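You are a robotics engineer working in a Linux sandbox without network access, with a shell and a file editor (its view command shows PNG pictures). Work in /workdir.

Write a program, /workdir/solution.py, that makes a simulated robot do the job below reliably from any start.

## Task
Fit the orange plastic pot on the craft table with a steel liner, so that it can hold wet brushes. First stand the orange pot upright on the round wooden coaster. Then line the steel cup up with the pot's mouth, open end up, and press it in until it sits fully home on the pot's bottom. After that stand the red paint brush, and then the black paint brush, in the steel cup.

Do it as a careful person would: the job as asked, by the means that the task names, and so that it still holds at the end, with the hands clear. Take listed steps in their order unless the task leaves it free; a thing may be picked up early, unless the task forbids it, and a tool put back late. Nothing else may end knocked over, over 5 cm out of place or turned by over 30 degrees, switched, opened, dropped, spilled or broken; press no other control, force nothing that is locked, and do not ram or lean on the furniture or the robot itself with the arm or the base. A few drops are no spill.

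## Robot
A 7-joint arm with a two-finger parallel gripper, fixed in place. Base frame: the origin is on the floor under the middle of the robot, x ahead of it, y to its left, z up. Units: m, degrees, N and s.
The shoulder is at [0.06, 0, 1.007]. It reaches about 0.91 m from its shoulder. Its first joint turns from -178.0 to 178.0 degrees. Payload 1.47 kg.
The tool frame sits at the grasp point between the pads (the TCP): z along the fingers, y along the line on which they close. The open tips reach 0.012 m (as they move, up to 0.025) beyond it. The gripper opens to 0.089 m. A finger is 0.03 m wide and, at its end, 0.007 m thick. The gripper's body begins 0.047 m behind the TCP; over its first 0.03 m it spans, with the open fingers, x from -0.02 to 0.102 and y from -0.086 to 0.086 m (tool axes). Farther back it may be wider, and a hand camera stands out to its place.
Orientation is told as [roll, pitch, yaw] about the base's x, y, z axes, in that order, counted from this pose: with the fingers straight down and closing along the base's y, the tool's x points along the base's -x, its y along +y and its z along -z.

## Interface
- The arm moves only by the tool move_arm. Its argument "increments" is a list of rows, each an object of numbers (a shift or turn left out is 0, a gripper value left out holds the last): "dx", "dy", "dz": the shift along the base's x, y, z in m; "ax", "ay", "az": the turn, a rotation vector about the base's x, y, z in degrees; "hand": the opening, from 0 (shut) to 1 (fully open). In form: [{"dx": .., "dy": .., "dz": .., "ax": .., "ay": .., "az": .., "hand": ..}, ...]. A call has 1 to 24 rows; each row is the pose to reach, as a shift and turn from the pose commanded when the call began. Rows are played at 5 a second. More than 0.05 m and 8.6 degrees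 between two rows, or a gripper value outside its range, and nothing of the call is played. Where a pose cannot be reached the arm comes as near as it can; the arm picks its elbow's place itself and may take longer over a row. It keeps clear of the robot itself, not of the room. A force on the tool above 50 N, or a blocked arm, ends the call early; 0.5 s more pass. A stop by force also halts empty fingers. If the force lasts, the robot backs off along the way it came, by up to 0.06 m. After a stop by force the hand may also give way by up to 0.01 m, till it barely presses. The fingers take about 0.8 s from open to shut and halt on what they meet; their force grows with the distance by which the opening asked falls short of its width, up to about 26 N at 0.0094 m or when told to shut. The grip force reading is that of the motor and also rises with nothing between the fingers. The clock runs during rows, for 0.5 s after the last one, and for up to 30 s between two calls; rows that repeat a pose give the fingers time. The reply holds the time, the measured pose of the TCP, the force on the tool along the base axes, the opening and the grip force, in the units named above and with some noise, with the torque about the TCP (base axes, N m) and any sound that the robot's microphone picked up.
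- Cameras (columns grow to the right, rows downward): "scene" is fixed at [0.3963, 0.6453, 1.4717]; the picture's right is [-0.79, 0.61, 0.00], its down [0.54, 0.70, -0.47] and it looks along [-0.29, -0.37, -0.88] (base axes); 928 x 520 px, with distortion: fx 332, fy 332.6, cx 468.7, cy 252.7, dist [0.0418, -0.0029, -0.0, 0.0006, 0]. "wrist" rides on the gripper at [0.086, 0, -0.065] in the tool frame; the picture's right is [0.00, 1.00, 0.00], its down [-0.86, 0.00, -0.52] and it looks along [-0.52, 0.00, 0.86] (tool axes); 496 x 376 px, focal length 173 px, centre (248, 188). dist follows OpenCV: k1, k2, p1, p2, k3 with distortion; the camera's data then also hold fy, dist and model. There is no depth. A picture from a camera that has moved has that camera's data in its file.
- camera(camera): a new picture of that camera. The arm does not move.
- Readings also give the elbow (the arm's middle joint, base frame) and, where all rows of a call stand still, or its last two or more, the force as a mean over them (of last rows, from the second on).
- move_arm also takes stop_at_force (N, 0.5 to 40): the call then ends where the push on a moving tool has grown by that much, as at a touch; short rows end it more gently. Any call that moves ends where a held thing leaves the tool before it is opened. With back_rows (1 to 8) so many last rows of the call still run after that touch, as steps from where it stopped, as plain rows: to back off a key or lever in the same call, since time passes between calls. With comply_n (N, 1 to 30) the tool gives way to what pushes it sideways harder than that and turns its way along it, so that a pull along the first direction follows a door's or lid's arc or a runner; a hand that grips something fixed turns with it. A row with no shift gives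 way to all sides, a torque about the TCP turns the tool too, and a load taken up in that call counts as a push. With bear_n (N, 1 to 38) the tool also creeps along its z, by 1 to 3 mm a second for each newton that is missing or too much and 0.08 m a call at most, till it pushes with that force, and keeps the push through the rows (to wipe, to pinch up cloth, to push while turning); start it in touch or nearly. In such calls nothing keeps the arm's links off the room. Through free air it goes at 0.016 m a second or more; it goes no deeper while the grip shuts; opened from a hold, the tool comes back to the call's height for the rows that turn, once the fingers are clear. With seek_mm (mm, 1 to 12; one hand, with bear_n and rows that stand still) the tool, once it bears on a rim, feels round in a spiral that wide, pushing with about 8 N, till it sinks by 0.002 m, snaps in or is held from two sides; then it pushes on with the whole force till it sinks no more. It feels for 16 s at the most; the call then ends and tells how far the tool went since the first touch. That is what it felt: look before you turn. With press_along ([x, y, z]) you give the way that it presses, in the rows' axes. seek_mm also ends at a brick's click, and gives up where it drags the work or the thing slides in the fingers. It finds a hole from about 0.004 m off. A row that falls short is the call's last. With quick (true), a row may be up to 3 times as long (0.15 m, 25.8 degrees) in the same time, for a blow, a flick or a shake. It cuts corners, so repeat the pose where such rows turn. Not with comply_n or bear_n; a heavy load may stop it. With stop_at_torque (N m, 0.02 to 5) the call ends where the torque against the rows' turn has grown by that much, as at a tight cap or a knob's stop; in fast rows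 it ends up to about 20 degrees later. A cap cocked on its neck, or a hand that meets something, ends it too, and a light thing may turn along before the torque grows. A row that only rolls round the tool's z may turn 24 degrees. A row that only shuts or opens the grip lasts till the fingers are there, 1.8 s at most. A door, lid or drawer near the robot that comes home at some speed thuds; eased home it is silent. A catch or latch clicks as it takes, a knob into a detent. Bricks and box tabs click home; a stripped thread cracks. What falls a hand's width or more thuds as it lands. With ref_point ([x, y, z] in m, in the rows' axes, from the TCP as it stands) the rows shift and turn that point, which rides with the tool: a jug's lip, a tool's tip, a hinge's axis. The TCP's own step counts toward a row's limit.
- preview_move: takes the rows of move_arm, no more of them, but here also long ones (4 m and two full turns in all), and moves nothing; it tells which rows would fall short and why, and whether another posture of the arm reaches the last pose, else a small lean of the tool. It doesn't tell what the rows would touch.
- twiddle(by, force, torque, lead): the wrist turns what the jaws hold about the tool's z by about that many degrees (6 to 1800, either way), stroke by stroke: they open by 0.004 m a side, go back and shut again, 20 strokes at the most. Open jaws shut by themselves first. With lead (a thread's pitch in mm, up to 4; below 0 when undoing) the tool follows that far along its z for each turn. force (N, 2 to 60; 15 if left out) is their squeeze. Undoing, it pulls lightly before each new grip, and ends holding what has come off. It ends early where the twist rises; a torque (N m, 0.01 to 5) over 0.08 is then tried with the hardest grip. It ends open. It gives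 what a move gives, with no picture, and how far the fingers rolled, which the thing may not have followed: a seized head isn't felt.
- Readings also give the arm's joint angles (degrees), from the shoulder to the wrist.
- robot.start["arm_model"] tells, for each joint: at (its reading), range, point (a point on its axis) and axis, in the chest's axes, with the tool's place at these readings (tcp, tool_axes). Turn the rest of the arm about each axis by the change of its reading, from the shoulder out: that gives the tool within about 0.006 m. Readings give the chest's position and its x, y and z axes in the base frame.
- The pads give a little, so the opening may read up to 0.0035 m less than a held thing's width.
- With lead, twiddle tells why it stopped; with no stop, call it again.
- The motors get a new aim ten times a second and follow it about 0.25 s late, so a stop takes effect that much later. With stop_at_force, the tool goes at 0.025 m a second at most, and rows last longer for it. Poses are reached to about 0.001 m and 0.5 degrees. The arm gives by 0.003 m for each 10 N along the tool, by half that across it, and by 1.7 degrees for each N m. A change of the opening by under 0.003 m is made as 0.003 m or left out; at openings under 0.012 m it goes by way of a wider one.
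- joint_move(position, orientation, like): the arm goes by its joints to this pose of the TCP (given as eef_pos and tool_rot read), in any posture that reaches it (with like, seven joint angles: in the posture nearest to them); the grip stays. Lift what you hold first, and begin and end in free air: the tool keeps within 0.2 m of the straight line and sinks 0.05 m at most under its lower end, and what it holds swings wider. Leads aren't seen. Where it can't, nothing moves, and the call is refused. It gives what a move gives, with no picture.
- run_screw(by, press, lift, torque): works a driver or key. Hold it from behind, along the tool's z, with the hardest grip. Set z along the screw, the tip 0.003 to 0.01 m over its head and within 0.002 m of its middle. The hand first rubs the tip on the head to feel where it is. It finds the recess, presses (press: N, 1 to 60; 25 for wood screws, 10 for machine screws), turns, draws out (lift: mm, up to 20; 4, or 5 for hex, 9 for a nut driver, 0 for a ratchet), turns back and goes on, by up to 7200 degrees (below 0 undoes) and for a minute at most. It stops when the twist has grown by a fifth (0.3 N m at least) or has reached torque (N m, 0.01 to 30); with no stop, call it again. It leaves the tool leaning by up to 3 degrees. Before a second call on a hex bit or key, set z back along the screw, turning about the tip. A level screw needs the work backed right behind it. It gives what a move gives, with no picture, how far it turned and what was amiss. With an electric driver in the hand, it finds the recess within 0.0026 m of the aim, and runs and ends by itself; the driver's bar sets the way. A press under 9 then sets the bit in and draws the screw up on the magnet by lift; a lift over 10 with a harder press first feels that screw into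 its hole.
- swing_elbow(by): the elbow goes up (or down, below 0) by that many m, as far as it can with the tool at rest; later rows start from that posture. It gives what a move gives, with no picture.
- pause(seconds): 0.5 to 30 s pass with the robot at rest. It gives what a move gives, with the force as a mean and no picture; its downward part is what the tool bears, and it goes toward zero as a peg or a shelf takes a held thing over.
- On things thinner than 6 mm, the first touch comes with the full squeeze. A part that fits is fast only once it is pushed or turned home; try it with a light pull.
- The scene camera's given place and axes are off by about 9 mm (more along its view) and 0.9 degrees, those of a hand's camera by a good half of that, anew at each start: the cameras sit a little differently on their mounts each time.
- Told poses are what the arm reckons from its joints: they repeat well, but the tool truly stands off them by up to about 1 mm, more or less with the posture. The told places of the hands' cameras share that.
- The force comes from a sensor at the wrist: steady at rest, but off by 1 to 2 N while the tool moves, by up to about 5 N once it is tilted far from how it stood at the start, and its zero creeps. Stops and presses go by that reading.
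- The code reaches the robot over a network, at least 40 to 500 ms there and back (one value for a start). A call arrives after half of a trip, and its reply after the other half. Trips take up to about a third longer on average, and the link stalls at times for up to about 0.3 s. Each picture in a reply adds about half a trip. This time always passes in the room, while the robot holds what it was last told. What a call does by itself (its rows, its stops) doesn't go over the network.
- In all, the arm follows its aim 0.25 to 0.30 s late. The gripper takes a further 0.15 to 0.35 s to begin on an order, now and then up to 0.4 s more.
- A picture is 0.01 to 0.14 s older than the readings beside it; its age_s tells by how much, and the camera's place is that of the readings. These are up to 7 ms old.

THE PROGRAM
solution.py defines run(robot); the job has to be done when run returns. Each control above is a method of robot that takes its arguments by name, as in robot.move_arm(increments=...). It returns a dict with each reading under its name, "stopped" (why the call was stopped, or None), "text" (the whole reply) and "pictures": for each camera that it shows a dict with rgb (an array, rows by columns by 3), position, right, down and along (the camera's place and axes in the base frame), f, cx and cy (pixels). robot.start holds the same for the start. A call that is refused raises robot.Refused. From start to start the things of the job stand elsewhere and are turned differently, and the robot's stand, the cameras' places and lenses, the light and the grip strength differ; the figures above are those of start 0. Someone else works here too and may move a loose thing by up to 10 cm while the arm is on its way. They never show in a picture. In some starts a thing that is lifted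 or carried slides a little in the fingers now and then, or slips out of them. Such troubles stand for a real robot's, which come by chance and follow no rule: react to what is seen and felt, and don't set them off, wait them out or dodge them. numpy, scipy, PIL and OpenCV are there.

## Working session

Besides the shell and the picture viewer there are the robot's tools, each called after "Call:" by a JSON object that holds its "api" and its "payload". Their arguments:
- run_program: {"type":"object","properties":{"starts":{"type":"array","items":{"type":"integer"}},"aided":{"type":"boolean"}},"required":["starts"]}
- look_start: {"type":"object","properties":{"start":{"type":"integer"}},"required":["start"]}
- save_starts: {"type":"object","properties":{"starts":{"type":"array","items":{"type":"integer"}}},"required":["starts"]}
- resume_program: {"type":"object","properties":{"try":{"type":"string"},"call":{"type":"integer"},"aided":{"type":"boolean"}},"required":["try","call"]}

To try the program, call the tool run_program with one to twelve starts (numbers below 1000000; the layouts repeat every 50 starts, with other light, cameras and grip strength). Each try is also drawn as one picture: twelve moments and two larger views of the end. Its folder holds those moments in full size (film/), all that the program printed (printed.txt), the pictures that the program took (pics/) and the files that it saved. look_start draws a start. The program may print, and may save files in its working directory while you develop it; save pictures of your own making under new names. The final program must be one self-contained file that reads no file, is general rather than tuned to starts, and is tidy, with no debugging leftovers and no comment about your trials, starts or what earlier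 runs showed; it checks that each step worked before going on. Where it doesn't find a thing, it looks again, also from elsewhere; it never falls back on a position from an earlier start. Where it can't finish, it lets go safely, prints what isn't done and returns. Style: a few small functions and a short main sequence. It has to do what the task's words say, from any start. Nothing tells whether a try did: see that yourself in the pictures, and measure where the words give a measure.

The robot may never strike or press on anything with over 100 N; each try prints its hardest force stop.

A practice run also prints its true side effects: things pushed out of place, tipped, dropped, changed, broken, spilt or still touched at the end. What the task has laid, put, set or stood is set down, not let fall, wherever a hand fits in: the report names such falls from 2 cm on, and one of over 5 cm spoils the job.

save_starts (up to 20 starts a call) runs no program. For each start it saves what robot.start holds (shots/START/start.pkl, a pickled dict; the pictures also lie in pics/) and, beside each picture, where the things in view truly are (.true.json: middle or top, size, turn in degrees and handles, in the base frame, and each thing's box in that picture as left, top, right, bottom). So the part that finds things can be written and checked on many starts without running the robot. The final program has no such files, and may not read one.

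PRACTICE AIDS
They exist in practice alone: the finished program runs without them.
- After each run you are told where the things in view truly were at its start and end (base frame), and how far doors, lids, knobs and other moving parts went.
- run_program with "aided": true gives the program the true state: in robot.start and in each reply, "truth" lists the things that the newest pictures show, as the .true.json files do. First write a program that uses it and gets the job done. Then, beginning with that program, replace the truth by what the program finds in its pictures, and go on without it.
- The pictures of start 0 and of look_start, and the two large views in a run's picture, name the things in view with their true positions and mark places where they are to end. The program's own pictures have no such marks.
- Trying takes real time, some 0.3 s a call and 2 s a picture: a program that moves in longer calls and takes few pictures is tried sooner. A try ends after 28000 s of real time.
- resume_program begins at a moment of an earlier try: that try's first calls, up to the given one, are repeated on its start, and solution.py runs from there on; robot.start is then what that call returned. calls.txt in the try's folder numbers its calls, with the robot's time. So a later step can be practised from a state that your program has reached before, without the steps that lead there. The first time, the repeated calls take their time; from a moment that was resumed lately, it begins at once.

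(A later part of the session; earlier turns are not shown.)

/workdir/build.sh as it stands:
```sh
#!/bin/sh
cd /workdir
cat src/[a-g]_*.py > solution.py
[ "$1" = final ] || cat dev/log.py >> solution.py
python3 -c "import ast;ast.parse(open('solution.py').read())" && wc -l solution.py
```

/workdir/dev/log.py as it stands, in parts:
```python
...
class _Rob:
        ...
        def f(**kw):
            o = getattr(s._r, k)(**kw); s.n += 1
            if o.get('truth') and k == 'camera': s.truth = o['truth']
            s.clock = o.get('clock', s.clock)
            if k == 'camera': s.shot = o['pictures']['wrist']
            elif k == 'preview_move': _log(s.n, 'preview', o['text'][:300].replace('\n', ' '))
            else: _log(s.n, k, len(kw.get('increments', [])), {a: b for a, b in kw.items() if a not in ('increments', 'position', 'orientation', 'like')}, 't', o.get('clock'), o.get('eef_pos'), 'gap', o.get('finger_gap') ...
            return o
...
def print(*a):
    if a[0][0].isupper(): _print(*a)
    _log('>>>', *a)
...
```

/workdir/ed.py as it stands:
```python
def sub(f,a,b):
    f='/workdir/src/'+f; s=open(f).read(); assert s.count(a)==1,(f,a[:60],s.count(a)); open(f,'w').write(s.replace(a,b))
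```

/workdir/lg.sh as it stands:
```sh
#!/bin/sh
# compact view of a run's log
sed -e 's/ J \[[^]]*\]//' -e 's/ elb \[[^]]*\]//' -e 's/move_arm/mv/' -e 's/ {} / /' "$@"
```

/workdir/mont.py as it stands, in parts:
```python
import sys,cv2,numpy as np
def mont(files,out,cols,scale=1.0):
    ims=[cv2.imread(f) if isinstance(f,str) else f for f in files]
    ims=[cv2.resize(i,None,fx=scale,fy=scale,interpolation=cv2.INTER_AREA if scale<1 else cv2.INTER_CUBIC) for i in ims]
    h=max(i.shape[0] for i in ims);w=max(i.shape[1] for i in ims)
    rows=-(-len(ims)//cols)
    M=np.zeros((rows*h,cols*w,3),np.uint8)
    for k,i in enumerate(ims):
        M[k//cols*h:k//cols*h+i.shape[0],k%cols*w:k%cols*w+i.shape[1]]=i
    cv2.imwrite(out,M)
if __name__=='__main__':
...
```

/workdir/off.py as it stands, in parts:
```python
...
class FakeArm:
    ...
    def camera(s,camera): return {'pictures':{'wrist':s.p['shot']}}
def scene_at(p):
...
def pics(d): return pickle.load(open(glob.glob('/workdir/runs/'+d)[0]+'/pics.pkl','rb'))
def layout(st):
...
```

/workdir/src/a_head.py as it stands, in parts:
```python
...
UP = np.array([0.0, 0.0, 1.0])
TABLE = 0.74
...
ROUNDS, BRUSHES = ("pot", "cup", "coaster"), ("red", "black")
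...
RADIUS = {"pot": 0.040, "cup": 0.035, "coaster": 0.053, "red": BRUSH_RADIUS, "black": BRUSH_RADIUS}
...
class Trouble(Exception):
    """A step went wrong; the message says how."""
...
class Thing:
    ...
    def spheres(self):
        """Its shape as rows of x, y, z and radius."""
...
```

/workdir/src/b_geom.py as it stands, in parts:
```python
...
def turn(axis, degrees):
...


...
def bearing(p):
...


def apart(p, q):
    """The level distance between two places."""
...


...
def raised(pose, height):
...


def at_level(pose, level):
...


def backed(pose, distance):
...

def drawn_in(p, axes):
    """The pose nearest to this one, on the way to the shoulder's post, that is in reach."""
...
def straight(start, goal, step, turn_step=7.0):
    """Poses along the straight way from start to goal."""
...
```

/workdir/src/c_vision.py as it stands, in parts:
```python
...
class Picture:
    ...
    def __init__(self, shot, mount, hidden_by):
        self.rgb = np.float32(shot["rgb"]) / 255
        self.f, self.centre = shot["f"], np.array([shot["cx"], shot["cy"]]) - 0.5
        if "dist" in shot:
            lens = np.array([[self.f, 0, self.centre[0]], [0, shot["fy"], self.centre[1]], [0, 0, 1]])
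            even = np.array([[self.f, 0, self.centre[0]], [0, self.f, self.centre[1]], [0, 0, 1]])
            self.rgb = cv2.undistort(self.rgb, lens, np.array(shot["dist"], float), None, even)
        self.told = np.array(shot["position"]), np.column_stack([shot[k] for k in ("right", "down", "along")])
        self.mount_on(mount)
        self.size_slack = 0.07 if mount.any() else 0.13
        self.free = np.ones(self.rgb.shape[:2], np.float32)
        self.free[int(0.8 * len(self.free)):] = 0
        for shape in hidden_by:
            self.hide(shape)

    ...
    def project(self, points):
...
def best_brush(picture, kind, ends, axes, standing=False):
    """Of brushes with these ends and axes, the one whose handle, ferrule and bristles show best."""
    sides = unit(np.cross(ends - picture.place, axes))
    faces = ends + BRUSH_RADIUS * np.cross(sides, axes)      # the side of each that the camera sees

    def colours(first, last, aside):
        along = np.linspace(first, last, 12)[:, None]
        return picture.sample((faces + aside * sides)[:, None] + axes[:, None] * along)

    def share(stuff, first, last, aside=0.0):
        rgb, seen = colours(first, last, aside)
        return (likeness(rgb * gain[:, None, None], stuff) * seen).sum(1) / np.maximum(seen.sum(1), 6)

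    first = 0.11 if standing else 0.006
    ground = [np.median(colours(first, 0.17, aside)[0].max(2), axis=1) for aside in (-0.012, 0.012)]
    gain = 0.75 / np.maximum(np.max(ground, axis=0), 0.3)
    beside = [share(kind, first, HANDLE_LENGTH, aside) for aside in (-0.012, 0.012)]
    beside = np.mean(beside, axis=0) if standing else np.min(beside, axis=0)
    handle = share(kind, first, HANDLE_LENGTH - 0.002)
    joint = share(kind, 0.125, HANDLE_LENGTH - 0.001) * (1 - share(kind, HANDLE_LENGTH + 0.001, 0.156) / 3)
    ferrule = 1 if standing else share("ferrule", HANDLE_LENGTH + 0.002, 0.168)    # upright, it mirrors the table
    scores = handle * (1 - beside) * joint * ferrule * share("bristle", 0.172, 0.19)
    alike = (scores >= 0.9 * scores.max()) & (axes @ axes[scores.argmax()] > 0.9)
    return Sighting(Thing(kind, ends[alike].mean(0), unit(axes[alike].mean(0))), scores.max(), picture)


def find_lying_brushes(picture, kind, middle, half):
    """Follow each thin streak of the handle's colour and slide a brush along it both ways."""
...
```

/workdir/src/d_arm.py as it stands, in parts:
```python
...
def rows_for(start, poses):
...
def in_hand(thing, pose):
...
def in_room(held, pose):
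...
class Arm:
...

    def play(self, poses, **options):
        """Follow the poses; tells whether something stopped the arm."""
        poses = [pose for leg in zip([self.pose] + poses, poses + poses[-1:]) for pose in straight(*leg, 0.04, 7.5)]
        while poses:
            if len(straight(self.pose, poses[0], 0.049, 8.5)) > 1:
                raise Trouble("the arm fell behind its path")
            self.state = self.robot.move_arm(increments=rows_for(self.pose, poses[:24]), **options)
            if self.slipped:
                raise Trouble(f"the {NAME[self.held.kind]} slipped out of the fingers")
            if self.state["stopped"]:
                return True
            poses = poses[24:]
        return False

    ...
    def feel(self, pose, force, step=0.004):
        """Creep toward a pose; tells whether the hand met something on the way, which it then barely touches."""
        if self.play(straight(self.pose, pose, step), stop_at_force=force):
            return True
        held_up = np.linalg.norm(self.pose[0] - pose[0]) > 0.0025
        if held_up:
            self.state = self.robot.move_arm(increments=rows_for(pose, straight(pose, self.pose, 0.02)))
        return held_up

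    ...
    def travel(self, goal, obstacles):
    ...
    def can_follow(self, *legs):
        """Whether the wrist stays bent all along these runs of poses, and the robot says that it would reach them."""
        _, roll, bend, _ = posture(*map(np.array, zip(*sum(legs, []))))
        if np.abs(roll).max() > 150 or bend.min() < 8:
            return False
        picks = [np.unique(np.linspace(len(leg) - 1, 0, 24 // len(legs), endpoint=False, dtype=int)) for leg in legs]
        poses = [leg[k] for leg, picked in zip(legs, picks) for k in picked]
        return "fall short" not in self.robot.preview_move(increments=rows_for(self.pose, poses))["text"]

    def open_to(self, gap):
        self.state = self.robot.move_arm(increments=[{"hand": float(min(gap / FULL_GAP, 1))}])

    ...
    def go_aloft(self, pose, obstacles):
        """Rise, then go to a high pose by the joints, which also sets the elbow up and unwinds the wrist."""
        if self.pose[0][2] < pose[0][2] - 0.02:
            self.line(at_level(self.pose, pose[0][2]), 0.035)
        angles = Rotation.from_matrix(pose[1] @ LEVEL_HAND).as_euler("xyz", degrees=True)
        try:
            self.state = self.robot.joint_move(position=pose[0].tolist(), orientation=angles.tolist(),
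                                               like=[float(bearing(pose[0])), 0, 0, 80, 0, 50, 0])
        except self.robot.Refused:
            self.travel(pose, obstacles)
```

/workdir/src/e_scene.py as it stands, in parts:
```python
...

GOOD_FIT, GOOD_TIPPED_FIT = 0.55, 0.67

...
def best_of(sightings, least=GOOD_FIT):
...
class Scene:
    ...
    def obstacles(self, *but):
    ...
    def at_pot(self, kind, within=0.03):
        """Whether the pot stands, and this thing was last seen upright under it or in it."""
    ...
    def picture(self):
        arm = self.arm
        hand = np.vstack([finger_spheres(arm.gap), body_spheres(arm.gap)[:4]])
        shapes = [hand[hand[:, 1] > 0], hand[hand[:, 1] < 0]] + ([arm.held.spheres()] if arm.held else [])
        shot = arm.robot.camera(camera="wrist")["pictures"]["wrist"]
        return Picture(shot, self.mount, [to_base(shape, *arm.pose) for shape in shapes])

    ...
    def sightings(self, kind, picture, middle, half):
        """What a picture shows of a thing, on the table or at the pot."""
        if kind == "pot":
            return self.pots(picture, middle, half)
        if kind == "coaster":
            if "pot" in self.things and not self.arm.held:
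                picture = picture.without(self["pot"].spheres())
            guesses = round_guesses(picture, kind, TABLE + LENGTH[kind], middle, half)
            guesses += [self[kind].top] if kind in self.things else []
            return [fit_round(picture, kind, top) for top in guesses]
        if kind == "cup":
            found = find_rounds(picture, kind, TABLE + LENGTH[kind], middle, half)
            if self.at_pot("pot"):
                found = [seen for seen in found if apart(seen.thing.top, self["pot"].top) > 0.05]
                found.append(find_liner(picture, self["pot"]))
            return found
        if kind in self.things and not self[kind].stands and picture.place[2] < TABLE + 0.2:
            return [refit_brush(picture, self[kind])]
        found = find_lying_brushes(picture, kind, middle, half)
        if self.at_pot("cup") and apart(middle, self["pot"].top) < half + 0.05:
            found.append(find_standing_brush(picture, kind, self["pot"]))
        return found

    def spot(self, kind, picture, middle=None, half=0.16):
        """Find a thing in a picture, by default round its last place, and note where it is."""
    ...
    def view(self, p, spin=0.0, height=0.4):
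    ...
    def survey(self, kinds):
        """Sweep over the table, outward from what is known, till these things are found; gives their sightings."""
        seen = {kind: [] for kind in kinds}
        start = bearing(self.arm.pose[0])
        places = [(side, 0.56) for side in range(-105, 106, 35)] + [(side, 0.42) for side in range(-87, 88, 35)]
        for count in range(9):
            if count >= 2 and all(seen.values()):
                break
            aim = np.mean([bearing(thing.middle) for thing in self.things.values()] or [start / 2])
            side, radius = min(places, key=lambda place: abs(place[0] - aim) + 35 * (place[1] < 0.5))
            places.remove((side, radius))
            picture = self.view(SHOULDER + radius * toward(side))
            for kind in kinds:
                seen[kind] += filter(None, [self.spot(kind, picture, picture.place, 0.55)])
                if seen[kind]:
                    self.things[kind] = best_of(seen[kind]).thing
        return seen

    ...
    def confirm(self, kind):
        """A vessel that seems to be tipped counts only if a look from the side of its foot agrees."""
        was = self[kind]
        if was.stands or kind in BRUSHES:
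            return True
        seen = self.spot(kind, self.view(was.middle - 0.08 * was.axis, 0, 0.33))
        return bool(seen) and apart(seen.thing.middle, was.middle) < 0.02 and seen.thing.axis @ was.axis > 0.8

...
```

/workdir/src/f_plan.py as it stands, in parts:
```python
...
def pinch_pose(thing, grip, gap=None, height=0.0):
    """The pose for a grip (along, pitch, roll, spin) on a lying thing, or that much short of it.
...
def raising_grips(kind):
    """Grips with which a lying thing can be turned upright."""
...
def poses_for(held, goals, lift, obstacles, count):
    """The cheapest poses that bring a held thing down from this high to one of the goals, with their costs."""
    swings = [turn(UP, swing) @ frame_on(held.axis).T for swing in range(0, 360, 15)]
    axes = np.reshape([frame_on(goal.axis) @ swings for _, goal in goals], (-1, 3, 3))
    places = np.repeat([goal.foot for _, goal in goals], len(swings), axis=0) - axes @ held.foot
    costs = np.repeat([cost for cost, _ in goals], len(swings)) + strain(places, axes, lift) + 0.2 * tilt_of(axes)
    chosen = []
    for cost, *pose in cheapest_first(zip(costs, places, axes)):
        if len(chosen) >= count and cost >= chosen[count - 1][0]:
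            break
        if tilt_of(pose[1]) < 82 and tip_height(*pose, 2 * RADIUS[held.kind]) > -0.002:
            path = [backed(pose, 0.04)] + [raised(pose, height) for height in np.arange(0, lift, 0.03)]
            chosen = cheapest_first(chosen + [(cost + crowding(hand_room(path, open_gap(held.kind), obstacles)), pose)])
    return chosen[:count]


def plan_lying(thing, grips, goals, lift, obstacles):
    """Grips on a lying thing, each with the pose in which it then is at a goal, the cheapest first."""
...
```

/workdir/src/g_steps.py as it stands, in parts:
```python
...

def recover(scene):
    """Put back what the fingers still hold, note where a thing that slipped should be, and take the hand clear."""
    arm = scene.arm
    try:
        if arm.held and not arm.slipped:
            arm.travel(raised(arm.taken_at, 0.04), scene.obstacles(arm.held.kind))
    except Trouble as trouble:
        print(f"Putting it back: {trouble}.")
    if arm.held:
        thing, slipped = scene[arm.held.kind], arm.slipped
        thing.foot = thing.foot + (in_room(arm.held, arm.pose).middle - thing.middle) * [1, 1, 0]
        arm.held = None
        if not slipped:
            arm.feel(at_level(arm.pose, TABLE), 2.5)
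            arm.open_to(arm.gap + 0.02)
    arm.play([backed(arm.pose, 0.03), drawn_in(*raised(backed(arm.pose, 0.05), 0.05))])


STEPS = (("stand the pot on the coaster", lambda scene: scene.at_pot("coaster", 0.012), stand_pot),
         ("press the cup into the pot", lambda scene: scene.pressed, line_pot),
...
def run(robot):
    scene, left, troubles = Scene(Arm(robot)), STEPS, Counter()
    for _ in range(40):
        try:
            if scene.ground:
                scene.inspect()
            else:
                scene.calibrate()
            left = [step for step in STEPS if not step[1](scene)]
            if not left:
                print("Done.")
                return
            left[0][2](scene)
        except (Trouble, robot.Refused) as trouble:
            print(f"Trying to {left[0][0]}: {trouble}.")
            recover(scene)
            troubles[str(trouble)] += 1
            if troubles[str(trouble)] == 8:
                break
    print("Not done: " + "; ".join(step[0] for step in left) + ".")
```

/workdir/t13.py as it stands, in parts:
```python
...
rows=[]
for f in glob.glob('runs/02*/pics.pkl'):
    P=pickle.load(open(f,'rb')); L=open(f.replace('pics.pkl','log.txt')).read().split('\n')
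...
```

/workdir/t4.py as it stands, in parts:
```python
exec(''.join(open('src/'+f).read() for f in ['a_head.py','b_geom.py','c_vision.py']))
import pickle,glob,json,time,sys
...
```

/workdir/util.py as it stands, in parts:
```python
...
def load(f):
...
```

View /workdir/runs/022_start78/film.png

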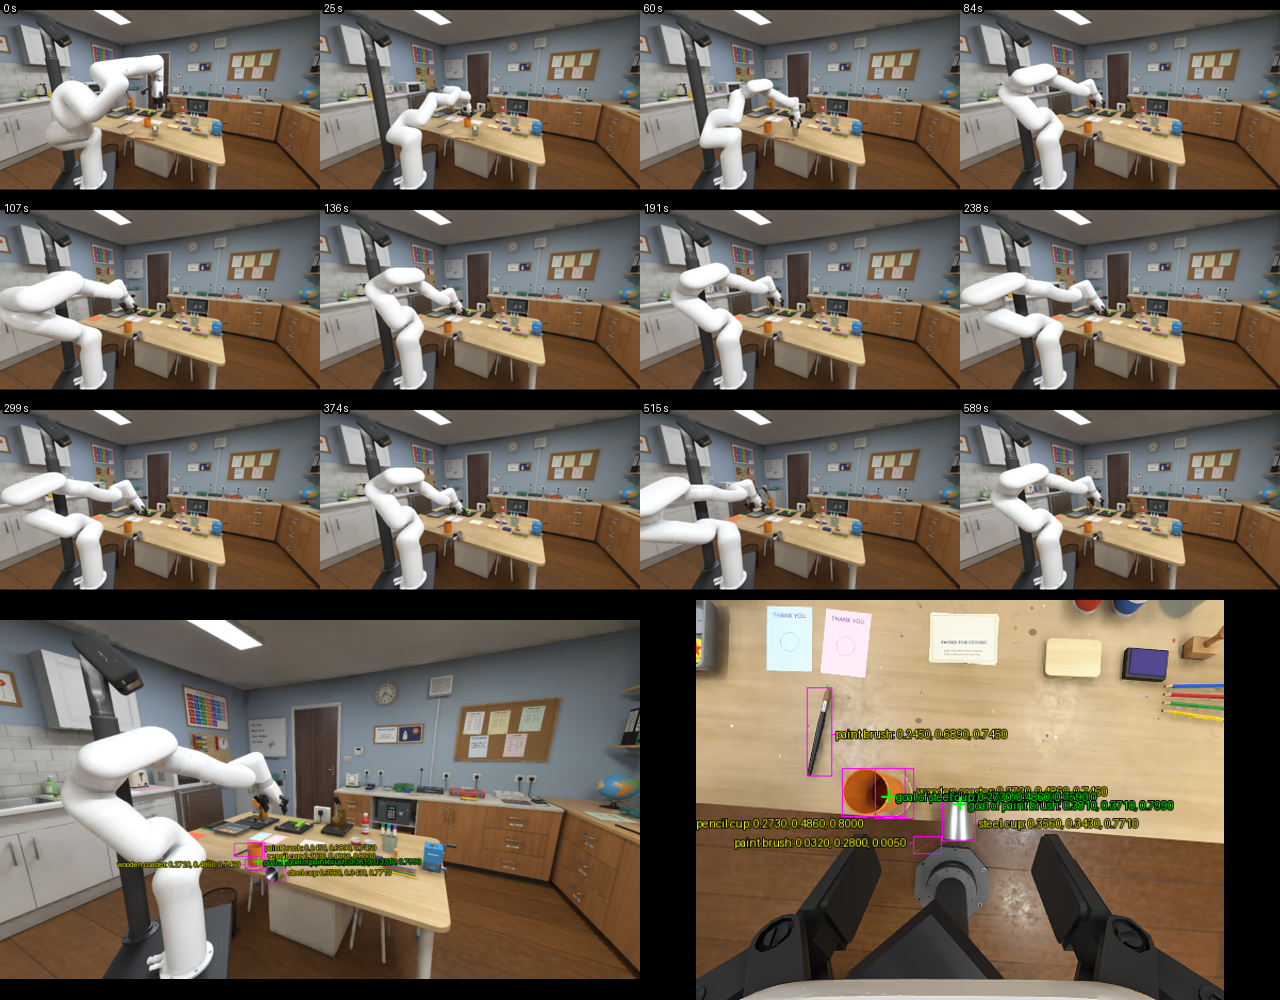

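Call:
{"api": "run_program", "payload": {"starts": [73,78], "aided": true}}

```text
start 73: the program ran to its end; ended at 209 s after 99 calls; force stops 0; side effects: none; picture: runs/023_start73/film.png
truly, at the start (base frame, m): pencil cup middle [0.371, 0.696, 0.788], turned -159.0 degrees; wooden coaster middle [0.549, 0.588, 0.746], turned -26.0 degrees; steel cup middle [0.448, 0.384, 0.778], turned 2.0 degrees; paint brush middle [0.621, 0.297, 0.745], turned 16.0 degrees; paint brush middle [0.209, 0.609, 0.745], turned 138.0 degrees
truly, at the end (base frame, m): pencil cup middle [0.551, 0.589, 0.8], turned -176.0 degrees; wooden coaster middle [0.549, 0.588, 0.746], turned -26.0 degrees; steel cup middle [0.55, 0.589, 0.794], turned 73.0 degrees; paint brush middle [0.582, 0.589, 0.848], turned 1.0 degrees; paint brush middle [0.52, 0.598, 0.851], turned -176.0 degrees; award card middle [0.622, 0.707, 0.742], turned -41.0 degrees; award card middle [0.622, 0.707, 0.741], turned -43.0 degrees; award card middle [0.622, 0.707, 0.74], turned -45.0 degrees; wooden door plaque middle [0.767, 0.576, 0.746], turned 137.0 degrees
truly, parts that move: glue gun stand switch turns from -12 (shut) to 12 (open) degrees: -12 at the start, -12 to -12 on the way, -12 at the end; seal press ram slides from 0 (shut) to 60 (open) mm: 0 at the start, 0 to 0 on the way, 0 at the end; seal press die slides from 0 (shut) to 24 (open) mm: -0 at the start, -0 to -0 on the way, -0 at the end; seal press lever turns from 0 (shut) to 34 (open) degrees: -0 at the start, -0 to -0 on the way, -0 at the end
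Done.

start 78: the program ran to its end; ended at 218 s after 137 calls; force stops 0; side effects: none; picture: runs/023_start78/film.png
truly, at the start (base frame, m): pencil cup middle [0.496, 0.559, 0.788], turned 6.0 degrees; wooden coaster middle [0.272, 0.486, 0.746], turned -123.0 degrees; steel cup middle [0.523, 0.34, 0.778], turned 66.0 degrees; paint brush middle [0.408, 0.305, 0.745], turned -31.0 degrees; paint brush middle [0.245, 0.689, 0.745], turned 35.0 degrees
truly, at the end (base frame, m): pencil cup middle [0.273, 0.486, 0.8], turned 19.0 degrees; wooden coaster middle [0.272, 0.487, 0.746], turned -123.0 degrees; steel cup middle [0.272, 0.486, 0.794], turned 96.0 degrees; paint brush middle [0.244, 0.469, 0.857], turned -141.0 degrees; paint brush middle [0.265, 0.516, 0.85], turned 119.0 degrees
truly, parts that move: glue gun stand switch turns from -12 (shut) to 12 (open) degrees: -12 at the start, -12 to -12 on the way, -12 at the end; glue gun trigger slides from 0 (shut) to 12 (open) mm: -0 at the start, -0 to -0 on the way, -0 at the end; seal press ram slides from 0 (shut) to 60 (open) mm: 0 at the start, 0 to 0 on the way, 0 at the end; seal press lever turns from 0 (shut) to 34 (open) degrees: -0 at the start, -0 to -0 on the way, -0 at the end; seal press die slides from 0 (shut) to 24 (open) mm: -0 at the start, -0 to -0 on the way, -0 at the end
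Trying to press the cup into the pot: the steel cup slipped out of the fingers.
Done.
```

```bash
cd /workdir && for d in runs/01[6-9]* runs/02[0-2]*; do [ -f $d/log.txt ] && grep -H -E "left the tool" $d/log.txt | sed -e 's/ J \[.*elb \[[^]]*\]//' -e 's/runs\///' -e 's/\/log.txt//' -e 's/the held thing left the tool; the commanded pose is now the measured one//' -e 's/F \[[^]]*\]//' | cut -c1-150; done; find runs -name pics.pkl | wc -l; du -sh runs; df -h /workdir | tail -1
```

```text
016_start10:18 move_arm 12 {} t 31.1 [0.2928, 0.5266, 0.855] gap 0.05  stopped in row 11:  
016_start10:19 move_arm 4 {} t 32.1 [0.2956, 0.5324, 0.9018] gap 0.0  stopped in row 2:  
018_start4:19 move_arm 4 {} t 37.7 [0.4576, 0.3741, 0.8434] gap 0.0429  stopped in row 4:  
019_start10:18 move_arm 12 {} t 29.9 [0.3094, 0.5086, 0.861] gap 0.0337  stopped in row 6:  
020_start62:98 move_arm 10 {} t 185.2 [0.2685, 0.8079, 0.8582] gap 0.0125  stopped in row 10:  
020_start62:138 move_arm 24 {} t 247.3 [0.4586, 0.531, 0.8636] gap 0.0189  stopped in row 17:  
021_start62:40 move_arm 14 {} t 69.0 [0.5303, 0.3339, 0.9296] gap 0.0195  stopped in row 9:  
021_start69:68 move_arm 24 {} t 114.7 [0.5125, 0.4555, 0.9003] gap 0.0  stopped in row 22:  
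021_start70:100 move_arm 18 {} t 161.4 [0.3638, 0.6609, 0.8892] gap 0.0  stopped in row 8:  
021_start71:40 move_arm 24 {} t 79.3 [0.563, 0.3305, 0.8502] gap 0.0516  stopped in row 8:  
021_start71:87 move_arm 24 {} t 169.0 [0.4516, 0.5648, 0.8044] gap 0.0  stopped in row 7:  
021_start72:70 move_arm 5 {} t 120.1 [0.3862, 0.279, 0.7992] gap 0.0  stopped in row 5:  
021_start72:106 move_arm 24 {} t 170.6 [0.4373, 0.3373, 0.8142] gap 0.0  stopped in row 10:  
022_start62:96 move_arm 24 {} t 166.6 [0.304, 0.6037, 0.8834] gap 0.0  stopped in row 9:  
022_start68:20 move_arm 16 {} t 31.2 [0.4214, 0.5884, 0.861] gap 0.0  stopped in row 6:  
022_start68:21 move_arm 4 {} t 32.2 [0.4182, 0.5816, 0.9235] gap 0.0  stopped in row 3:  
022_start68:107 move_arm 23 {} t 170.3 [0.2955, 0.6398, 0.8523] gap 0.0  stopped in row 5:  
022_start78:40 move_arm 23 {} t 62.5 [0.3738, 0.406, 0.8537] gap 0.0239  stopped in row 11:  ['heard: thud']
62
1.2G	runs
/dev/vda        252G  2.6G   79G   4% /
```

```bash
cd /workdir && ./lg.sh runs/023_start78/log.txt | cut -c1-150 | sed -n 60,125p; find runs -name pics.pkl | sort | sed 's/runs\///;s/\/pics.pkl//' | tr '\n' ' '; cat t13.py t11.py
```

```text
33 mv 8 t 55.9 [0.5217, 0.3395, 0.8728] gap 0.0888 F [0.2, 0.2, 0.1]  
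34 PICTURE 11
     spot cup 0.96 [0.5223 0.3398 0.7775] r35.1  err 0.7
35 mv 3 t 57.2 [0.522, 0.34, 0.8457] gap 0.0888 F [0.3, 0.5, 0.3]  
36 mv 6 {'stop_at_force': 3} t 59.0 [0.5223, 0.3397, 0.8212] gap 0.0888 F [0.3, 0.1, 0.2]  
37 mv 1 t 61.0 [0.5222, 0.3398, 0.8214] gap 0.0689 F [0.3, 0.2, 0.5]  
38 mv 4 t 62.9 [0.5231, 0.3399, 0.8411] gap 0.0221 F [0.3, 0.5, 0.5] stopped in row 4: the held thing left the tool; the commanded pose is now the mea
>>> Trying to press the cup into the pot: the steel cup slipped out of the fingers.
39 mv 4 t 65.0 [0.5241, 0.3391, 0.9401] gap 0.0 F [0.3, 0.4, 0.2]  
40 mv 1 t 67.1 [0.5232, 0.34, 0.9406] gap 0.0888 F [0.4, 0.3, 0.2]  
41 mv 4 t 68.5 [0.5235, 0.3393, 1.0403] gap 0.0888 F [0.3, 0.0, 0.1]  
42 mv 14 t 72.0 [0.2192, 0.3653, 1.0408] gap 0.0888 F [0.8, 0.4, 0.0]  
43 PICTURE 12
     spot pot 1.00 [0.2725 0.485  0.7995] r40.1  err 1.1
     spot coaster 0.71 [0.2723 0.4825 0.746 ] r52.3  err 3.5
44 joint_move 0 t 74.6 [0.4492, 0.2852, 1.0401] gap 0.0888 F [0.6, 0.2, 0.1]  
45 PICTURE 13
     spot cup 1.00 [0.5206 0.3398 0.7775] r34.5  err 0.5
46 mv 8 t 77.2 [0.5206, 0.3396, 0.8721] gap 0.0888 F [0.2, 0.3, 0.2]  
47 PICTURE 14
     spot cup 0.97 [0.5209 0.3396 0.7775] r35.1  err 0.4
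48 mv 3 t 78.5 [0.5205, 0.3399, 0.8451] gap 0.0888 F [0.2, -0.1, 0.6]  
49 mv 6 {'stop_at_force': 3} t 80.4 [0.5213, 0.3399, 0.8215] gap 0.0888 F [0.4, 0.0, 0.3]  
50 mv 1 t 82.3 [0.5212, 0.34, 0.8219] gap 0.068 F [0.3, 0.2, 0.4]  
51 mv 4 t 83.7 [0.5206, 0.3397, 0.8416] gap 0.068 F [0.5, -0.2, -0.5]  
52 mv 22 t 88.8 [0.2447, 0.421, 0.9598] gap 0.068 F [0.0, 0.4, -0.6]  
53 PICTURE 15
     near hand steel cup [0.0001 0.0003 0.0438] off [ 0.5 -0.  -0.6] tilt 0 want 0
     spot pot 1.00 [0.2725 0.4851 0.7995] r40.0  err 1.0
54 mv 7 t 91.0 [0.2723, 0.4845, 0.9536] gap 0.068 F [0.3, 0.3, -0.5]  
55 mv 24 {'stop_at_force': 2.5} t 96.5 [0.2737, 0.4851, 0.8661] gap 0.0676 F [0.2, 0.3, 0.6] stopped in row 24: the force on the tool changed by as mu
>>> lower cup True 0.6 [ 0.47  0.   50.57 -0.  ] [107.6, 24.7, -45.8, 110.6, 21.8, 53.7, -15.1]
56 mv 1 t 97.7 [0.2728, 0.4855, 0.8662] gap 0.0876 F [0.3, 0.1, 0.1]  
57 mv 4 t 99.1 [0.2731, 0.4852, 0.9164] gap 0.088 F [0.2, 0.0, 0.3]  
58 mv 4 t 100.5 [0.2724, 0.4847, 0.9081] gap 0.088 F [0.1, -0.2, 0.0]  
59 PICTURE 16
     spot pot 0.97 [0.2725 0.4845 0.7995] r40.3  err 1.6
60 mv 1 t 102.2 [0.2723, 0.4847, 0.9076] gap 0.0376 F [0.4, -0.4, 0.2]  
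61 mv 3 t 103.4 [0.2724, 0.4851, 0.8784] gap 0.0376 F [0.3, -0.1, 0.1]  
62 mv 23 {'stop_at_force': 15} t 107.0 [0.273, 0.4853, 0.8475] gap 0.0376 F [0.4, -0.1, 0.9] stopped in row 15: the force on the tool changed by as mu
>>> press 0 15 True -0.5 [0.4, -0.1, 0.9]
63 mv 2 t 108.0 [0.2726, 0.4847, 0.8504] gap 0.0376 F [0.3, 0.1, 0.0]  
64 mv 1 t 109.4 [0.2726, 0.4848, 0.8504] gap 0.0195 F [0.2, -0.1, 0.1]  
65 mv 4 t 110.8 [0.272, 0.4844, 0.8991] gap 0.0195 F [0.5, 0.0, 0.1]  
66 mv 1 t 112.6 [0.2721, 0.4845, 0.8991] gap 0.0888 F [0.5, 0.1, 0.1]  
67 mv 6 t 114.4 [0.2724, 0.4836, 1.0407] gap 0.0888 F [0.5, -0.1, 0.3]  
68 mv 8 t 116.6 [0.2194, 0.3646, 1.0403] gap 0.0888 F [0.6, 0.2, 0.0]  
69 PICTURE 17
     spot pot 0.87 [0.2723 0.4847 0.7995] r40.7  err 1.4
     spot coaster 0.76 [0.2722 0.4821 0.746 ] r52.0  err 4.9
     spot cup 1.00 [0.2723 0.4847 0.7935] r0.0  err 0.4
70 mv 9 t 119.3 [0.3411, 0.2465, 1.0404] gap 0.0888 F [0.8, 0.1, 0.0]  
71 PICTURE 18
     spot red 0.99 [0.4065 0.3047 0.7453] r0.0 [ 0.86 -0.5   0.  ] err 1.5
72 preview every row is in reach
>>> carry red (0.135, 10, 0, 0) [   0.42   14.2    39.62 -127.1 ] [ 0.4  79.58 79.6  15.87]
73 mv 1 t 121.7 [0.3411, 0.2466, 1.0405] gap 0.0275 F [0.6, 0.0, -0.1]  
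74 mv 22 t 126.8 [0.4478, 0.281, 0.8161] gap 0.0275 F [0.4, 0.0, 0.1]  
75 PICTURE 19
     spot red 1.00 [0.4073 0.3042 0.7453] r0.0 [ 0.86 -0.5   0.  ] err 1.0
76 mv 3 t 128.1 [0.4436, 0.2827, 0.7871] gap 0.0275 F [0.3, 0.1, 0.3]  
77 mv 14 {'stop_at_force': 3} t 131.2 [0.4412, 0.2843, 0.7671] gap 0.0275 F [0.4, 0.2, 0.6] stopped in row 13: the force on the tool changed by as muc
78 mv 1 t 132.5 [0.4419, 0.2848, 0.7693] gap 0.0107 F [1.4, 0.9, 3.4]  
79 mv 5 t 134.1 [0.4412, 0.2845, 0.7973] gap 0.0107 F [0.4, 0.3, 0.0]  
80 mv 2 t 135.1 [0.4416, 0.2856, 0.7994] gap 0.0107 F [0.1, 0.2, 0.1]  
81 PICTURE 20
011_start0 011_start1 012_start1 013_start1 014_start4 014_start6 015_start12 015_start24 015_start3 015_start5 015_start7 015_start8 015_start9 016_start0 016_start1 016_start10 016_start13 016_start16 016_start19 016_start2 016_start4 017_start3 017_start5 017_start9 018_start0 018_start1 018_start10 018_start13 018_start2 018_start4 019_start0 019_start1 019_start10 019_start13 019_start2 019_start4 020_start50 020_start56 020_start57 020_start58 020_start60 020_start61 020_start62 020_start64 020_start74 020_start77 021_start65 021_start66 021_start67 021_start68 021_start70 021_start71 021_start72 021_start77 022_start62 022_start67 022_start68 022_start69 022_start75 022_start76 023_start73 023_start78 from off import *
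import re
rows=[]
for f in glob.glob('runs/02*/pics.pkl'):
    P=pickle.load(open(f,'rb')); L=open(f.replace('pics.pkl','log.txt')).read().split('\n')
    J={int(l.split()[0]):eval(re.search(r' J (\[[^]]*\])',l).group(1)) for l in L if ' J [' in l}
    for p in P:
        j=J.get(p['n']-1)
        if j and abs(j[2])<4: rows.append((j[4:],posture(*p['pose'])[1:]))
A=np.array(rows); d=A[:,0]-A[:,1]; ok=A[:,0,1]>12
print(len(A),ok.sum(),np.abs(d[ok]).mean(0),np.abs(d[ok]).max(0)); print(np.round(A[~ok][:5].reshape(-1,6))); print(np.round(A[np.argsort(-np.abs(A[:,0,0]))[:6]].reshape(-1,6)))
from off import *
P=pics('021_start69')
for i in range(27,33):
    sc,pic=scene_at(P[i])
    out=[]
    for k in BRUSHES:
        s=find_standing_brush(pic,k,sc['pot']); out.append('%s %.2f %s'%(k,s.score,np.round(s.thing.axis,2)))
    print(i,np.round(pic.place-sc['pot'].foot,2),*out)
```

```bash
cd /workdir && cat > t14.py <<'EOF'
from off import *
from multiprocessing import Pool
def job(f):
    P=pickle.load(open(f,'rb')); out=[]
    for i,p in enumerate(P):
        if not p['truth'] or not p['mount'].any(): continue
        sc,pic=scene_at(p)
        if pic.place[2]<TABLE+.25 or p['held']: continue
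        T=[t for t in p['truth'] if t['name']=='paint brush']
        for k in BRUSHES:
            for s in find_lying_brushes(pic,k,pic.place,.55):
                if s.score<.2: continue
                e=min([np.linalg.norm(np.array(t['centre'])-s.thing.middle) for t in T] or [9])
                out.append((f.split('/')[1],i,k,float(s.score),e,float(apart(s.thing.middle,pic.place)),s.thing.middle,s.thing.axis))
    return out
if __name__=='__main__':
    fs=sorted(glob.glob('runs/02*/pics.pkl')+glob.glob('runs/01[89]*/pics.pkl'))
    with Pool(2) as pool: R=sum(pool.map(job,fs,1),[])
    pickle.dump(R,open('t14.pkl','wb'))
    for k in BRUSHES:
        tr=np.array([r[3] for r in R if r[2]==k and r[4]<.02 and r[5]<.15]); print(k,'true near',len(tr),np.round(np.percentile(tr,[0,1,5,10,50]),2))
        F=sorted([r for r in R if r[2]==k and r[4]>=.02],key=lambda r:-r[3])
        for r in F[:14]: print('  ',r[0],r[1],'%.2f err %.3f off %.2f'%r[3:6],np.round(r[6][:2],2),np.round(r[7][:2],2))
EOF
time OMP_NUM_THREADS=1 python3 t14.py
```

```text
red true near 151 [0.23 0.26 0.55 0.89 0.99]
   022_start68 31 0.72 err 0.109 off 0.14 [0.53 0.57] [-0.42  0.91]
   022_start62 28 0.67 err 0.111 off 0.15 [0.56 0.5 ] [-0.07  1.  ]
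   022_start62 19 0.66 err 0.111 off 0.15 [0.56 0.5 ] [-0.07  1.  ]
   022_start75 18 0.63 err 0.108 off 0.13 [0.36 0.57] [-0.51  0.86]
   022_start75 23 0.62 err 0.109 off 0.13 [0.37 0.57] [-0.47  0.88]
   022_start62 23 0.59 err 0.112 off 0.15 [0.56 0.5 ] [-0.07  1.  ]
   020_start50 26 0.53 err 0.116 off 0.17 [0.65 0.37] [0.98 0.21]
   021_start71 26 0.53 err 0.114 off 0.16 [0.31 0.77] [-0.29  0.96]
   021_start67 55 0.53 err 0.110 off 0.12 [0.47 0.58] [0.26 0.97]
   023_start73 23 0.52 err 0.114 off 0.16 [0.62 0.61] [0.97 0.24]
   020_start50 21 0.52 err 0.116 off 0.18 [0.65 0.38] [0.96 0.27]
   021_start70 23 0.52 err 0.109 off 0.14 [0.46 0.6 ] [0.97 0.24]
   023_start73 18 0.51 err 0.114 off 0.16 [0.62 0.61] [0.97 0.24]
   020_start64 25 0.51 err 0.117 off 0.18 [0.4  0.54] [-0.03  1.  ]
black true near 128 [0.38 0.41 0.89 0.91 0.98]
   022_start68 26 1.00 err 0.040 off 0.27 [0.29 0.65] [-0.63  0.77]
   022_start68 27 1.00 err 0.041 off 0.08 [0.29 0.64] [-0.63  0.78]
   020_start61 15 0.79 err 0.155 off 0.25 [0.47 0.2 ] [0.26 0.97]
   023_start73 8 0.78 err 0.261 off 0.24 [0.36 0.33] [-0.01  1.  ]
   023_start73 23 0.78 err 0.332 off 0.24 [0.36 0.33] [0.01 1.  ]
   023_start73 13 0.77 err 0.262 off 0.24 [0.36 0.33] [-0.  1.]
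   021_start71 22 0.76 err 0.122 off 0.24 [0.34 0.36] [-0.09  1.  ]
   023_start73 18 0.75 err 0.320 off 0.24 [0.36 0.33] [-0.01  1.  ]
   021_start70 10 0.71 err 0.130 off 0.26 [0.45 0.23] [0.27 0.96]
   020_start58 19 0.68 err 0.297 off 0.25 [0.45 0.21] [0.27 0.96]
   021_start68 14 0.65 err 0.302 off 0.26 [0.48 0.19] [0.32 0.95]
   020_start58 9 0.63 err 0.341 off 0.24 [0.34 0.34] [-0.02  1.  ]
   020_start58 23 0.62 err 0.366 off 0.24 [0.34 0.33] [0.03 1.  ]
   021_start65 9 0.61 err 0.116 off 0.25 [0.47 0.21] [0.11 0.99]
real	0m51.427s
user	1m22.799s
sys	0m12.589s
```

```bash
cd /workdir && cat > t15.py <<'EOF'
from off import *
from mont import mont
R=pickle.load(open('t14.pkl','rb')); ims=[]
for d,i,k in [('023_start73',8,'black'),('020_start61',15,'black'),('021_start71',22,'black'),('022_start68',31,'red')]:
    sc,pic=scene_at(pics(d)[i]); im=np.uint8(pic.rgb[:,:,::-1]*255).copy(); im[pic.free<.5]//=2
    for r in R:
        if r[:3]==(d,i,k) and r[4]>.05 and r[3]>.5:
            for a in (-.1,.045,.068,.1):
                u=pic.project(r[6]+a*r[7]); cv2.circle(im,tuple(np.int32(u)),2,(0,255,0),1)
    ims.append(im)
mont(ims,'m1.png',2,1.4)
EOF
python3 t15.py
```

```text
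(no output)
```

View /workdir/m1.png

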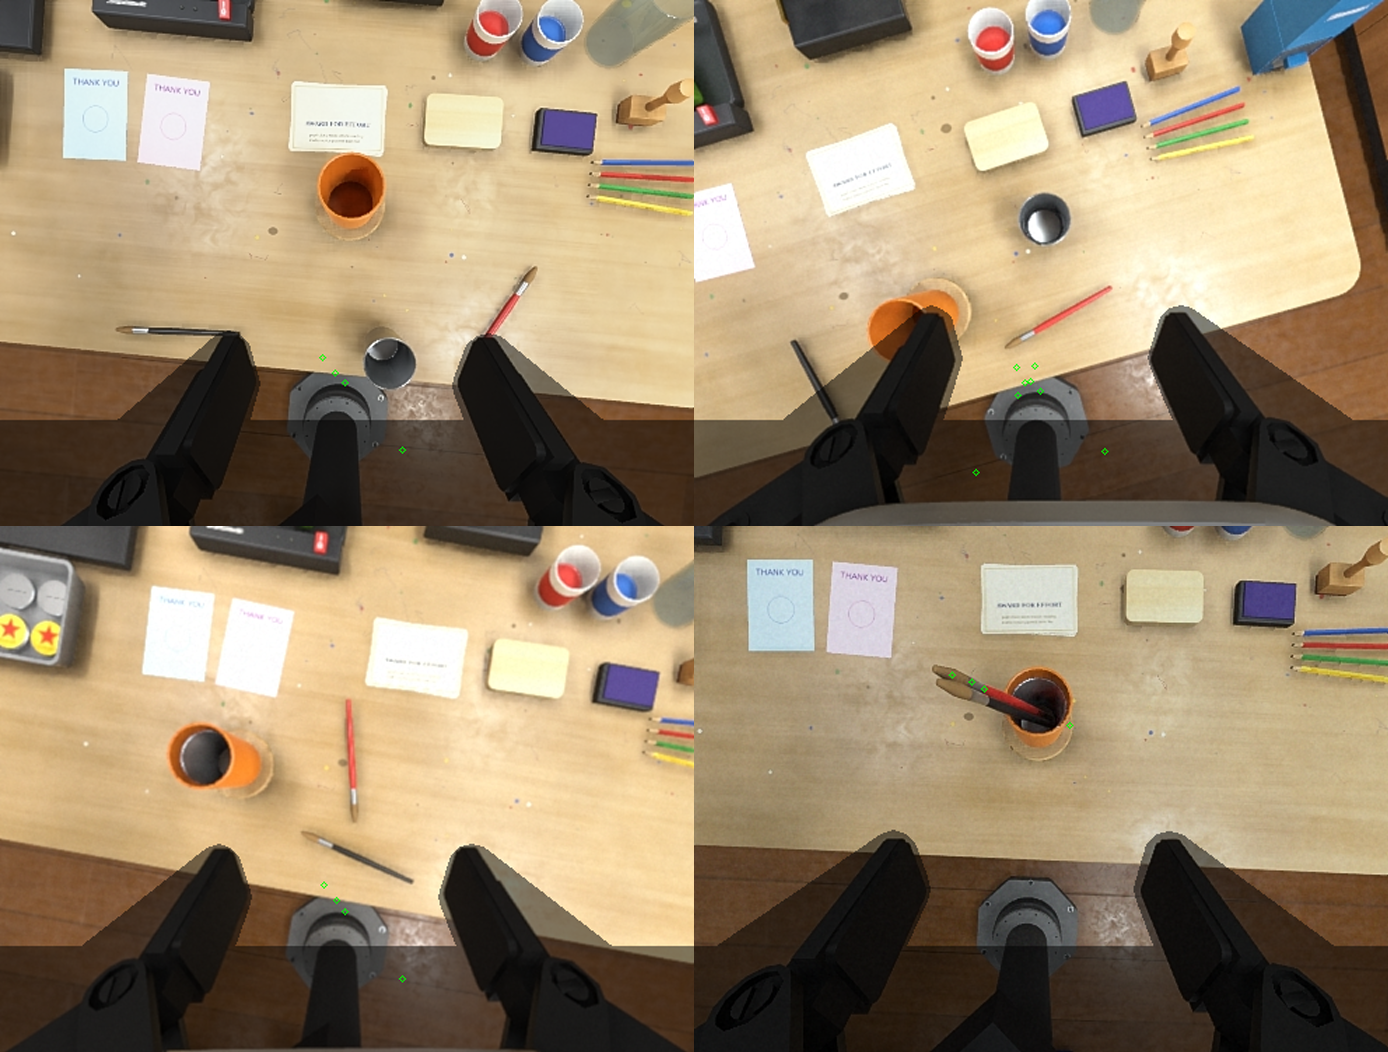

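```bash
cd /workdir && cp -r src src_v3 && python3 - <<'EOF'
from ed import sub
sub('c_vision.py',"""    gain = 0.75 / np.maximum(np.max(ground, axis=0), 0.3)
""","""    gain = 0.75 / np.maximum(np.max(ground, axis=0), 0.3 if standing else 0.8 * picture.table_light)
""")
sub('c_vision.py',"""        self.size_slack = 0.07 if mount.any() else 0.13
""","""        self.size_slack = 0.07 if mount.any() else 0.13
        self.table_light = np.percentile(self.rgb.max(2), 70)
""")
sub('e_scene.py',"""        if self.at_pot("cup") and apart(middle, self["pot"].top) < half + 0.05:
            found.append""","""        if self.at_pot("cup") and apart(middle, self["pot"].top) < half + 0.05:
            found = [seen for seen in found if apart(seen.thing.spheres()[:, :3], self["pot"].top).min() > RADIUS["pot"]]
            found.append""") if False else None
EOF
cp t14.pkl t14_old.pkl; sed -i 's/            for s in find_lying_brushes(pic,k,pic.place,.55):/            for s in find_lying_brushes(pic,k,pic.place,.55):\n                if "pot" in sc.things and apart(s.thing.spheres()[:,:3],sc["pot"].top).min()<.04: continue/' t14.py;  time OMP_NUM_THREADS=1 python3 t14.py; python3 - <<'EOF'
import pickle,numpy as np
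A,B=[{(r[0],r[1],r[2]):r for r in sorted(pickle.load(open('/workdir/'+f,'rb')),key=lambda r:r[3]) if r[4]<.02} for f in ('t14_old.pkl','t14.pkl')]
print(len(A),len(B))
for k,r in A.items():
    s=B[k][3] if k in B else 0
    if abs(s-r[3])>.05 or (r[3]<.6 and r[5]<.15): print(k,'%.2f -> %.2f off %.2f'%(r[3],s,r[5]))
EOF
```

```text
red true near 148 [0.21 0.25 0.52 0.91 0.99]
   021_start66 9 0.32 err 0.480 off 0.54 [0.83 0.54] [-0.84  0.55]
   021_start66 7 0.31 err 0.481 off 0.55 [0.83 0.54] [-0.86  0.52]
   022_start69 5 0.29 err 0.484 off 0.55 [0.86 0.52] [-0.91  0.42]
   021_start66 7 0.25 err 0.504 off 0.57 [0.85 0.54] [0.01 1.  ]
   021_start72 30 0.22 err 0.466 off 0.58 [0.81 0.61] [-0.1  1. ]
   021_start66 8 0.22 err 0.487 off 0.51 [0.83 0.55] [-0.94  0.34]
   022_start69 23 0.22 err 0.419 off 0.49 [0.85 0.58] [-0.8 -0.6]
   020_start77 41 0.21 err 0.467 off 0.50 [ 0.95 -0.4 ] [-0.02  1.  ]
   020_start56 11 0.21 err 0.437 off 0.33 [0.93 0.26] [-0.74  0.68]
   022_start68 26 0.20 err 0.515 off 0.51 [0.96 0.3 ] [-0.73  0.69]
black true near 125 [0.83 0.87 0.9  0.91 0.98]
   022_start68 26 1.00 err 0.040 off 0.27 [0.29 0.65] [-0.63  0.77]
   022_start68 27 1.00 err 0.041 off 0.08 [0.29 0.64] [-0.63  0.78]
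   021_start72 18 0.55 err 0.447 off 0.48 [0.84 0.31] [ 0.77 -0.64]
   019_start4 13 0.51 err 0.451 off 0.48 [0.9  0.31] [-0.77  0.64]
   018_start4 38 0.49 err 0.459 off 0.47 [0.91 0.31] [ 0.77 -0.64]
   020_start64 15 0.47 err 0.386 off 0.64 [0.97 0.38] [-0.76  0.65]
   018_start4 14 0.46 err 0.458 off 0.47 [0.91 0.31] [ 0.77 -0.64]
   018_start4 34 0.46 err 0.458 off 0.46 [0.91 0.31] [ 0.77 -0.64]
   018_start4 10 0.45 err 0.458 off 0.47 [0.91 0.31] [ 0.77 -0.64]
   018_start4 18 0.45 err 0.450 off 0.45 [0.9  0.31] [-0.77  0.64]
   020_start60 14 0.44 err 0.591 off 0.52 [0.98 0.32] [-0.76  0.64]
   019_start4 8 0.44 err 0.458 off 0.41 [0.91 0.31] [ 0.77 -0.64]
   022_start69 14 0.43 err 0.346 off 0.40 [0.91 0.23] [-0.77  0.63]
   020_start64 20 0.43 err 0.609 off 0.64 [0.97 0.38] [-0.76  0.65]
741 729
('018_start10', 15, 'red') 0.23 -> 0.22 off 0.13
('018_start10', 23, 'red') 0.23 -> 0.21 off 0.14
('018_start10', 19, 'red') 0.28 -> 0.28 off 0.13
('018_start10', 11, 'red') 0.30 -> 0.28 off 0.14
('018_start10', 31, 'red') 0.30 -> 0.30 off 0.14
('018_start10', 35, 'red') 0.36 -> 0.36 off 0.14
('020_start50', 5, 'red') 0.40 -> 0.40 off 0.13
('021_start68', 38, 'red') 0.41 -> 0.00 off 0.43
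('021_start65', 18, 'black') 0.44 -> 0.35 off 0.33
('018_start10', 27, 'red') 0.44 -> 0.44 off 0.14
('021_start65', 8, 'black') 0.44 -> 0.37 off 0.32
('021_start68', 45, 'red') 0.52 -> 0.00 off 0.19
('021_start68', 34, 'red') 0.55 -> 0.00 off 0.25
('021_start68', 32, 'red') 0.58 -> 0.00 off 0.17
('021_start68', 35, 'red') 0.58 -> 0.00 off 0.25
('021_start68', 42, 'red') 0.58 -> 0.00 off 0.20
('021_start68', 44, 'red') 0.58 -> 0.00 off 0.16
('021_start65', 13, 'black') 0.61 -> 0.48 off 0.33
('021_start65', 4, 'black') 0.64 -> 0.53 off 0.33
('021_start68', 29, 'red') 0.67 -> 0.00 off 0.10
('021_start68', 43, 'red') 0.67 -> 0.00 off 0.10
('022_start67', 9, 'black') 0.86 -> 0.78 off 0.54
('021_start68', 31, 'red') 0.97 -> 0.00 off 0.08
('021_start68', 33, 'red') 0.99 -> 0.00 off 0.19
('021_start68', 36, 'red') 1.00 -> 0.00 off 0.52
real	0m54.823s
user	1m34.865s
sys	0m11.276s
```

```bash
cd /workdir && python3 - <<'EOF'
from ed import sub
sub('e_scene.py',"""        if self.at_pot("cup") and apart(middle, self["pot"].top) < half + 0.05:
            found.append""","""        if self.at_pot("cup") and apart(middle, self["pot"].top) < half + 0.05:
            found = [seen for seen in found if apart(seen.thing.spheres()[:, :3], self["pot"].top).min() > RADIUS["pot"]]
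            found.append""")
sub('e_scene.py',"GOOD_FIT, GOOD_TIPPED_FIT = 0.55, 0.67","GOOD_FIT, GOOD_TIPPED_FIT, SURE_FIT = 0.55, 0.67, 0.75")
sub('e_scene.py',"if count >= 2 and all(seen.values()):","if count >= 2 and all(best_of(found, SURE_FIT) for found in seen.values()):")
sub('e_scene.py','''        """A vessel that seems to be tipped counts only if a look from the side of its foot agrees."""''','''        """A vessel that seems to be tipped counts only if a second look, best from the side of its foot, agrees."""''')
sub('e_scene.py',"""        seen = self.spot(kind, self.view(was.middle - 0.08 * was.axis, 0, 0.33))
""","""        places = (was.middle - 0.08 * turn(UP, side) @ was.axis for side in (0, 70, -70, 180))
        seen = next(filter(None, (self.spot(kind, self.view(place, 0, 0.33)) for place in places)), None)
""")
# refusals become troubles
sub('d_arm.py','''    def play(self, poses, **options):''','''    def order(self, control, **arguments):
        try:
            return getattr(self.robot, control)(**arguments)
        except self.robot.Refused as refusal:
            raise Trouble(f"the robot refused ({refusal})") from refusal

    def play(self, poses, **options):''')
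sub('d_arm.py','self.robot.move_arm(increments=rows_for(self.pose, poses[:24]), **options)','self.order("move_arm", increments=rows_for(self.pose, poses[:24]), **options)')
sub('d_arm.py','self.robot.move_arm(increments=rows_for(pose, straight(pose, self.pose, 0.02)))','self.order("move_arm", increments=rows_for(pose, straight(pose, self.pose, 0.02)))')
sub('d_arm.py','self.robot.preview_move(increments=rows_for(self.pose, poses))','self.order("preview_move", increments=rows_for(self.pose, poses))')
sub('d_arm.py','self.robot.move_arm(increments=[{"hand"','self.order("move_arm", increments=[{"hand"')
sub('d_arm.py','''self.robot.joint_move(position=pose[0].tolist(), orientation=angles.tolist(),
                                               like=[float(bearing(pose[0])), 0, 0, 80, 0, 50, 0])
        except self.robot.Refused:''','''self.order("joint_move", position=pose[0].tolist(), orientation=angles.tolist(),
                                    like=[float(bearing(pose[0])), 0, 0, 80, 0, 50, 0])
        except Trouble:''')
sub('e_scene.py','arm.robot.camera(camera="wrist")','arm.order("camera", camera="wrist")')
sub('f_plan.py','places = np.repeat([goal.foot for _, goal in goals], len(swings), axis=0) - axes @ held.foot','places = np.reshape([[goal.foot] * len(swings) for _, goal in goals], (-1, 3)) - axes @ held.foot')
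s=open('src/g_steps.py').read()
a=s.index('def recover(scene):'); b=s.index('STEPS = (')
s=s[:a]+'''def carry_back(scene):
    arm = scene.arm
    if arm.held and not arm.slipped:
        arm.travel(raised(arm.taken_at, 0.04), scene.obstacles(arm.held.kind))


def empty_hand(scene):
    """Note where the thing that was taken is now, and set it down there if the fingers still have it."""
    arm = scene.arm
    if arm.held:
        thing, slipped = scene[arm.held.kind], arm.slipped
        thing.foot = thing.foot + (in_room(arm.held, arm.pose).middle - thing.middle) * [1, 1, 0]
        arm.held = None
        if not slipped:
            arm.feel(at_level(arm.pose, TABLE), 2.5)
            arm.open_to(arm.gap + 0.02)


def draw_clear(scene):
    pose = scene.arm.pose
    scene.arm.play([backed(pose, 0.03), drawn_in(*raised(backed(pose, 0.05), 0.05))])


def recover(scene):
    """Put back what the fingers still hold and take the hand clear."""
    for action in (carry_back, empty_hand, draw_clear):
        try:
            action(scene)
        except Trouble as trouble:
            print(f"Making things safe: {trouble}.")


'''+s[b:]
s=s.replace("except (Trouble, robot.Refused) as trouble:","except Trouble as trouble:")
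open('src/g_steps.py','w').write(s)
EOF
./build.sh; python3 - <<'EOF'
import os; os.chdir('/workdir')
exec(open('off.py').read())
sc=layout(0); print(poses_for(in_hand(sc['red'],pinch_pose(sc['red'],(.135,0,0,0))),[],.03,sc.obstacles(),3))
print(plan_lying(sc['red'],raising_grips('red'),[],.03,sc.obstacles('red')))
EOF
```

```text
1311 solution.py
[]
[]
```

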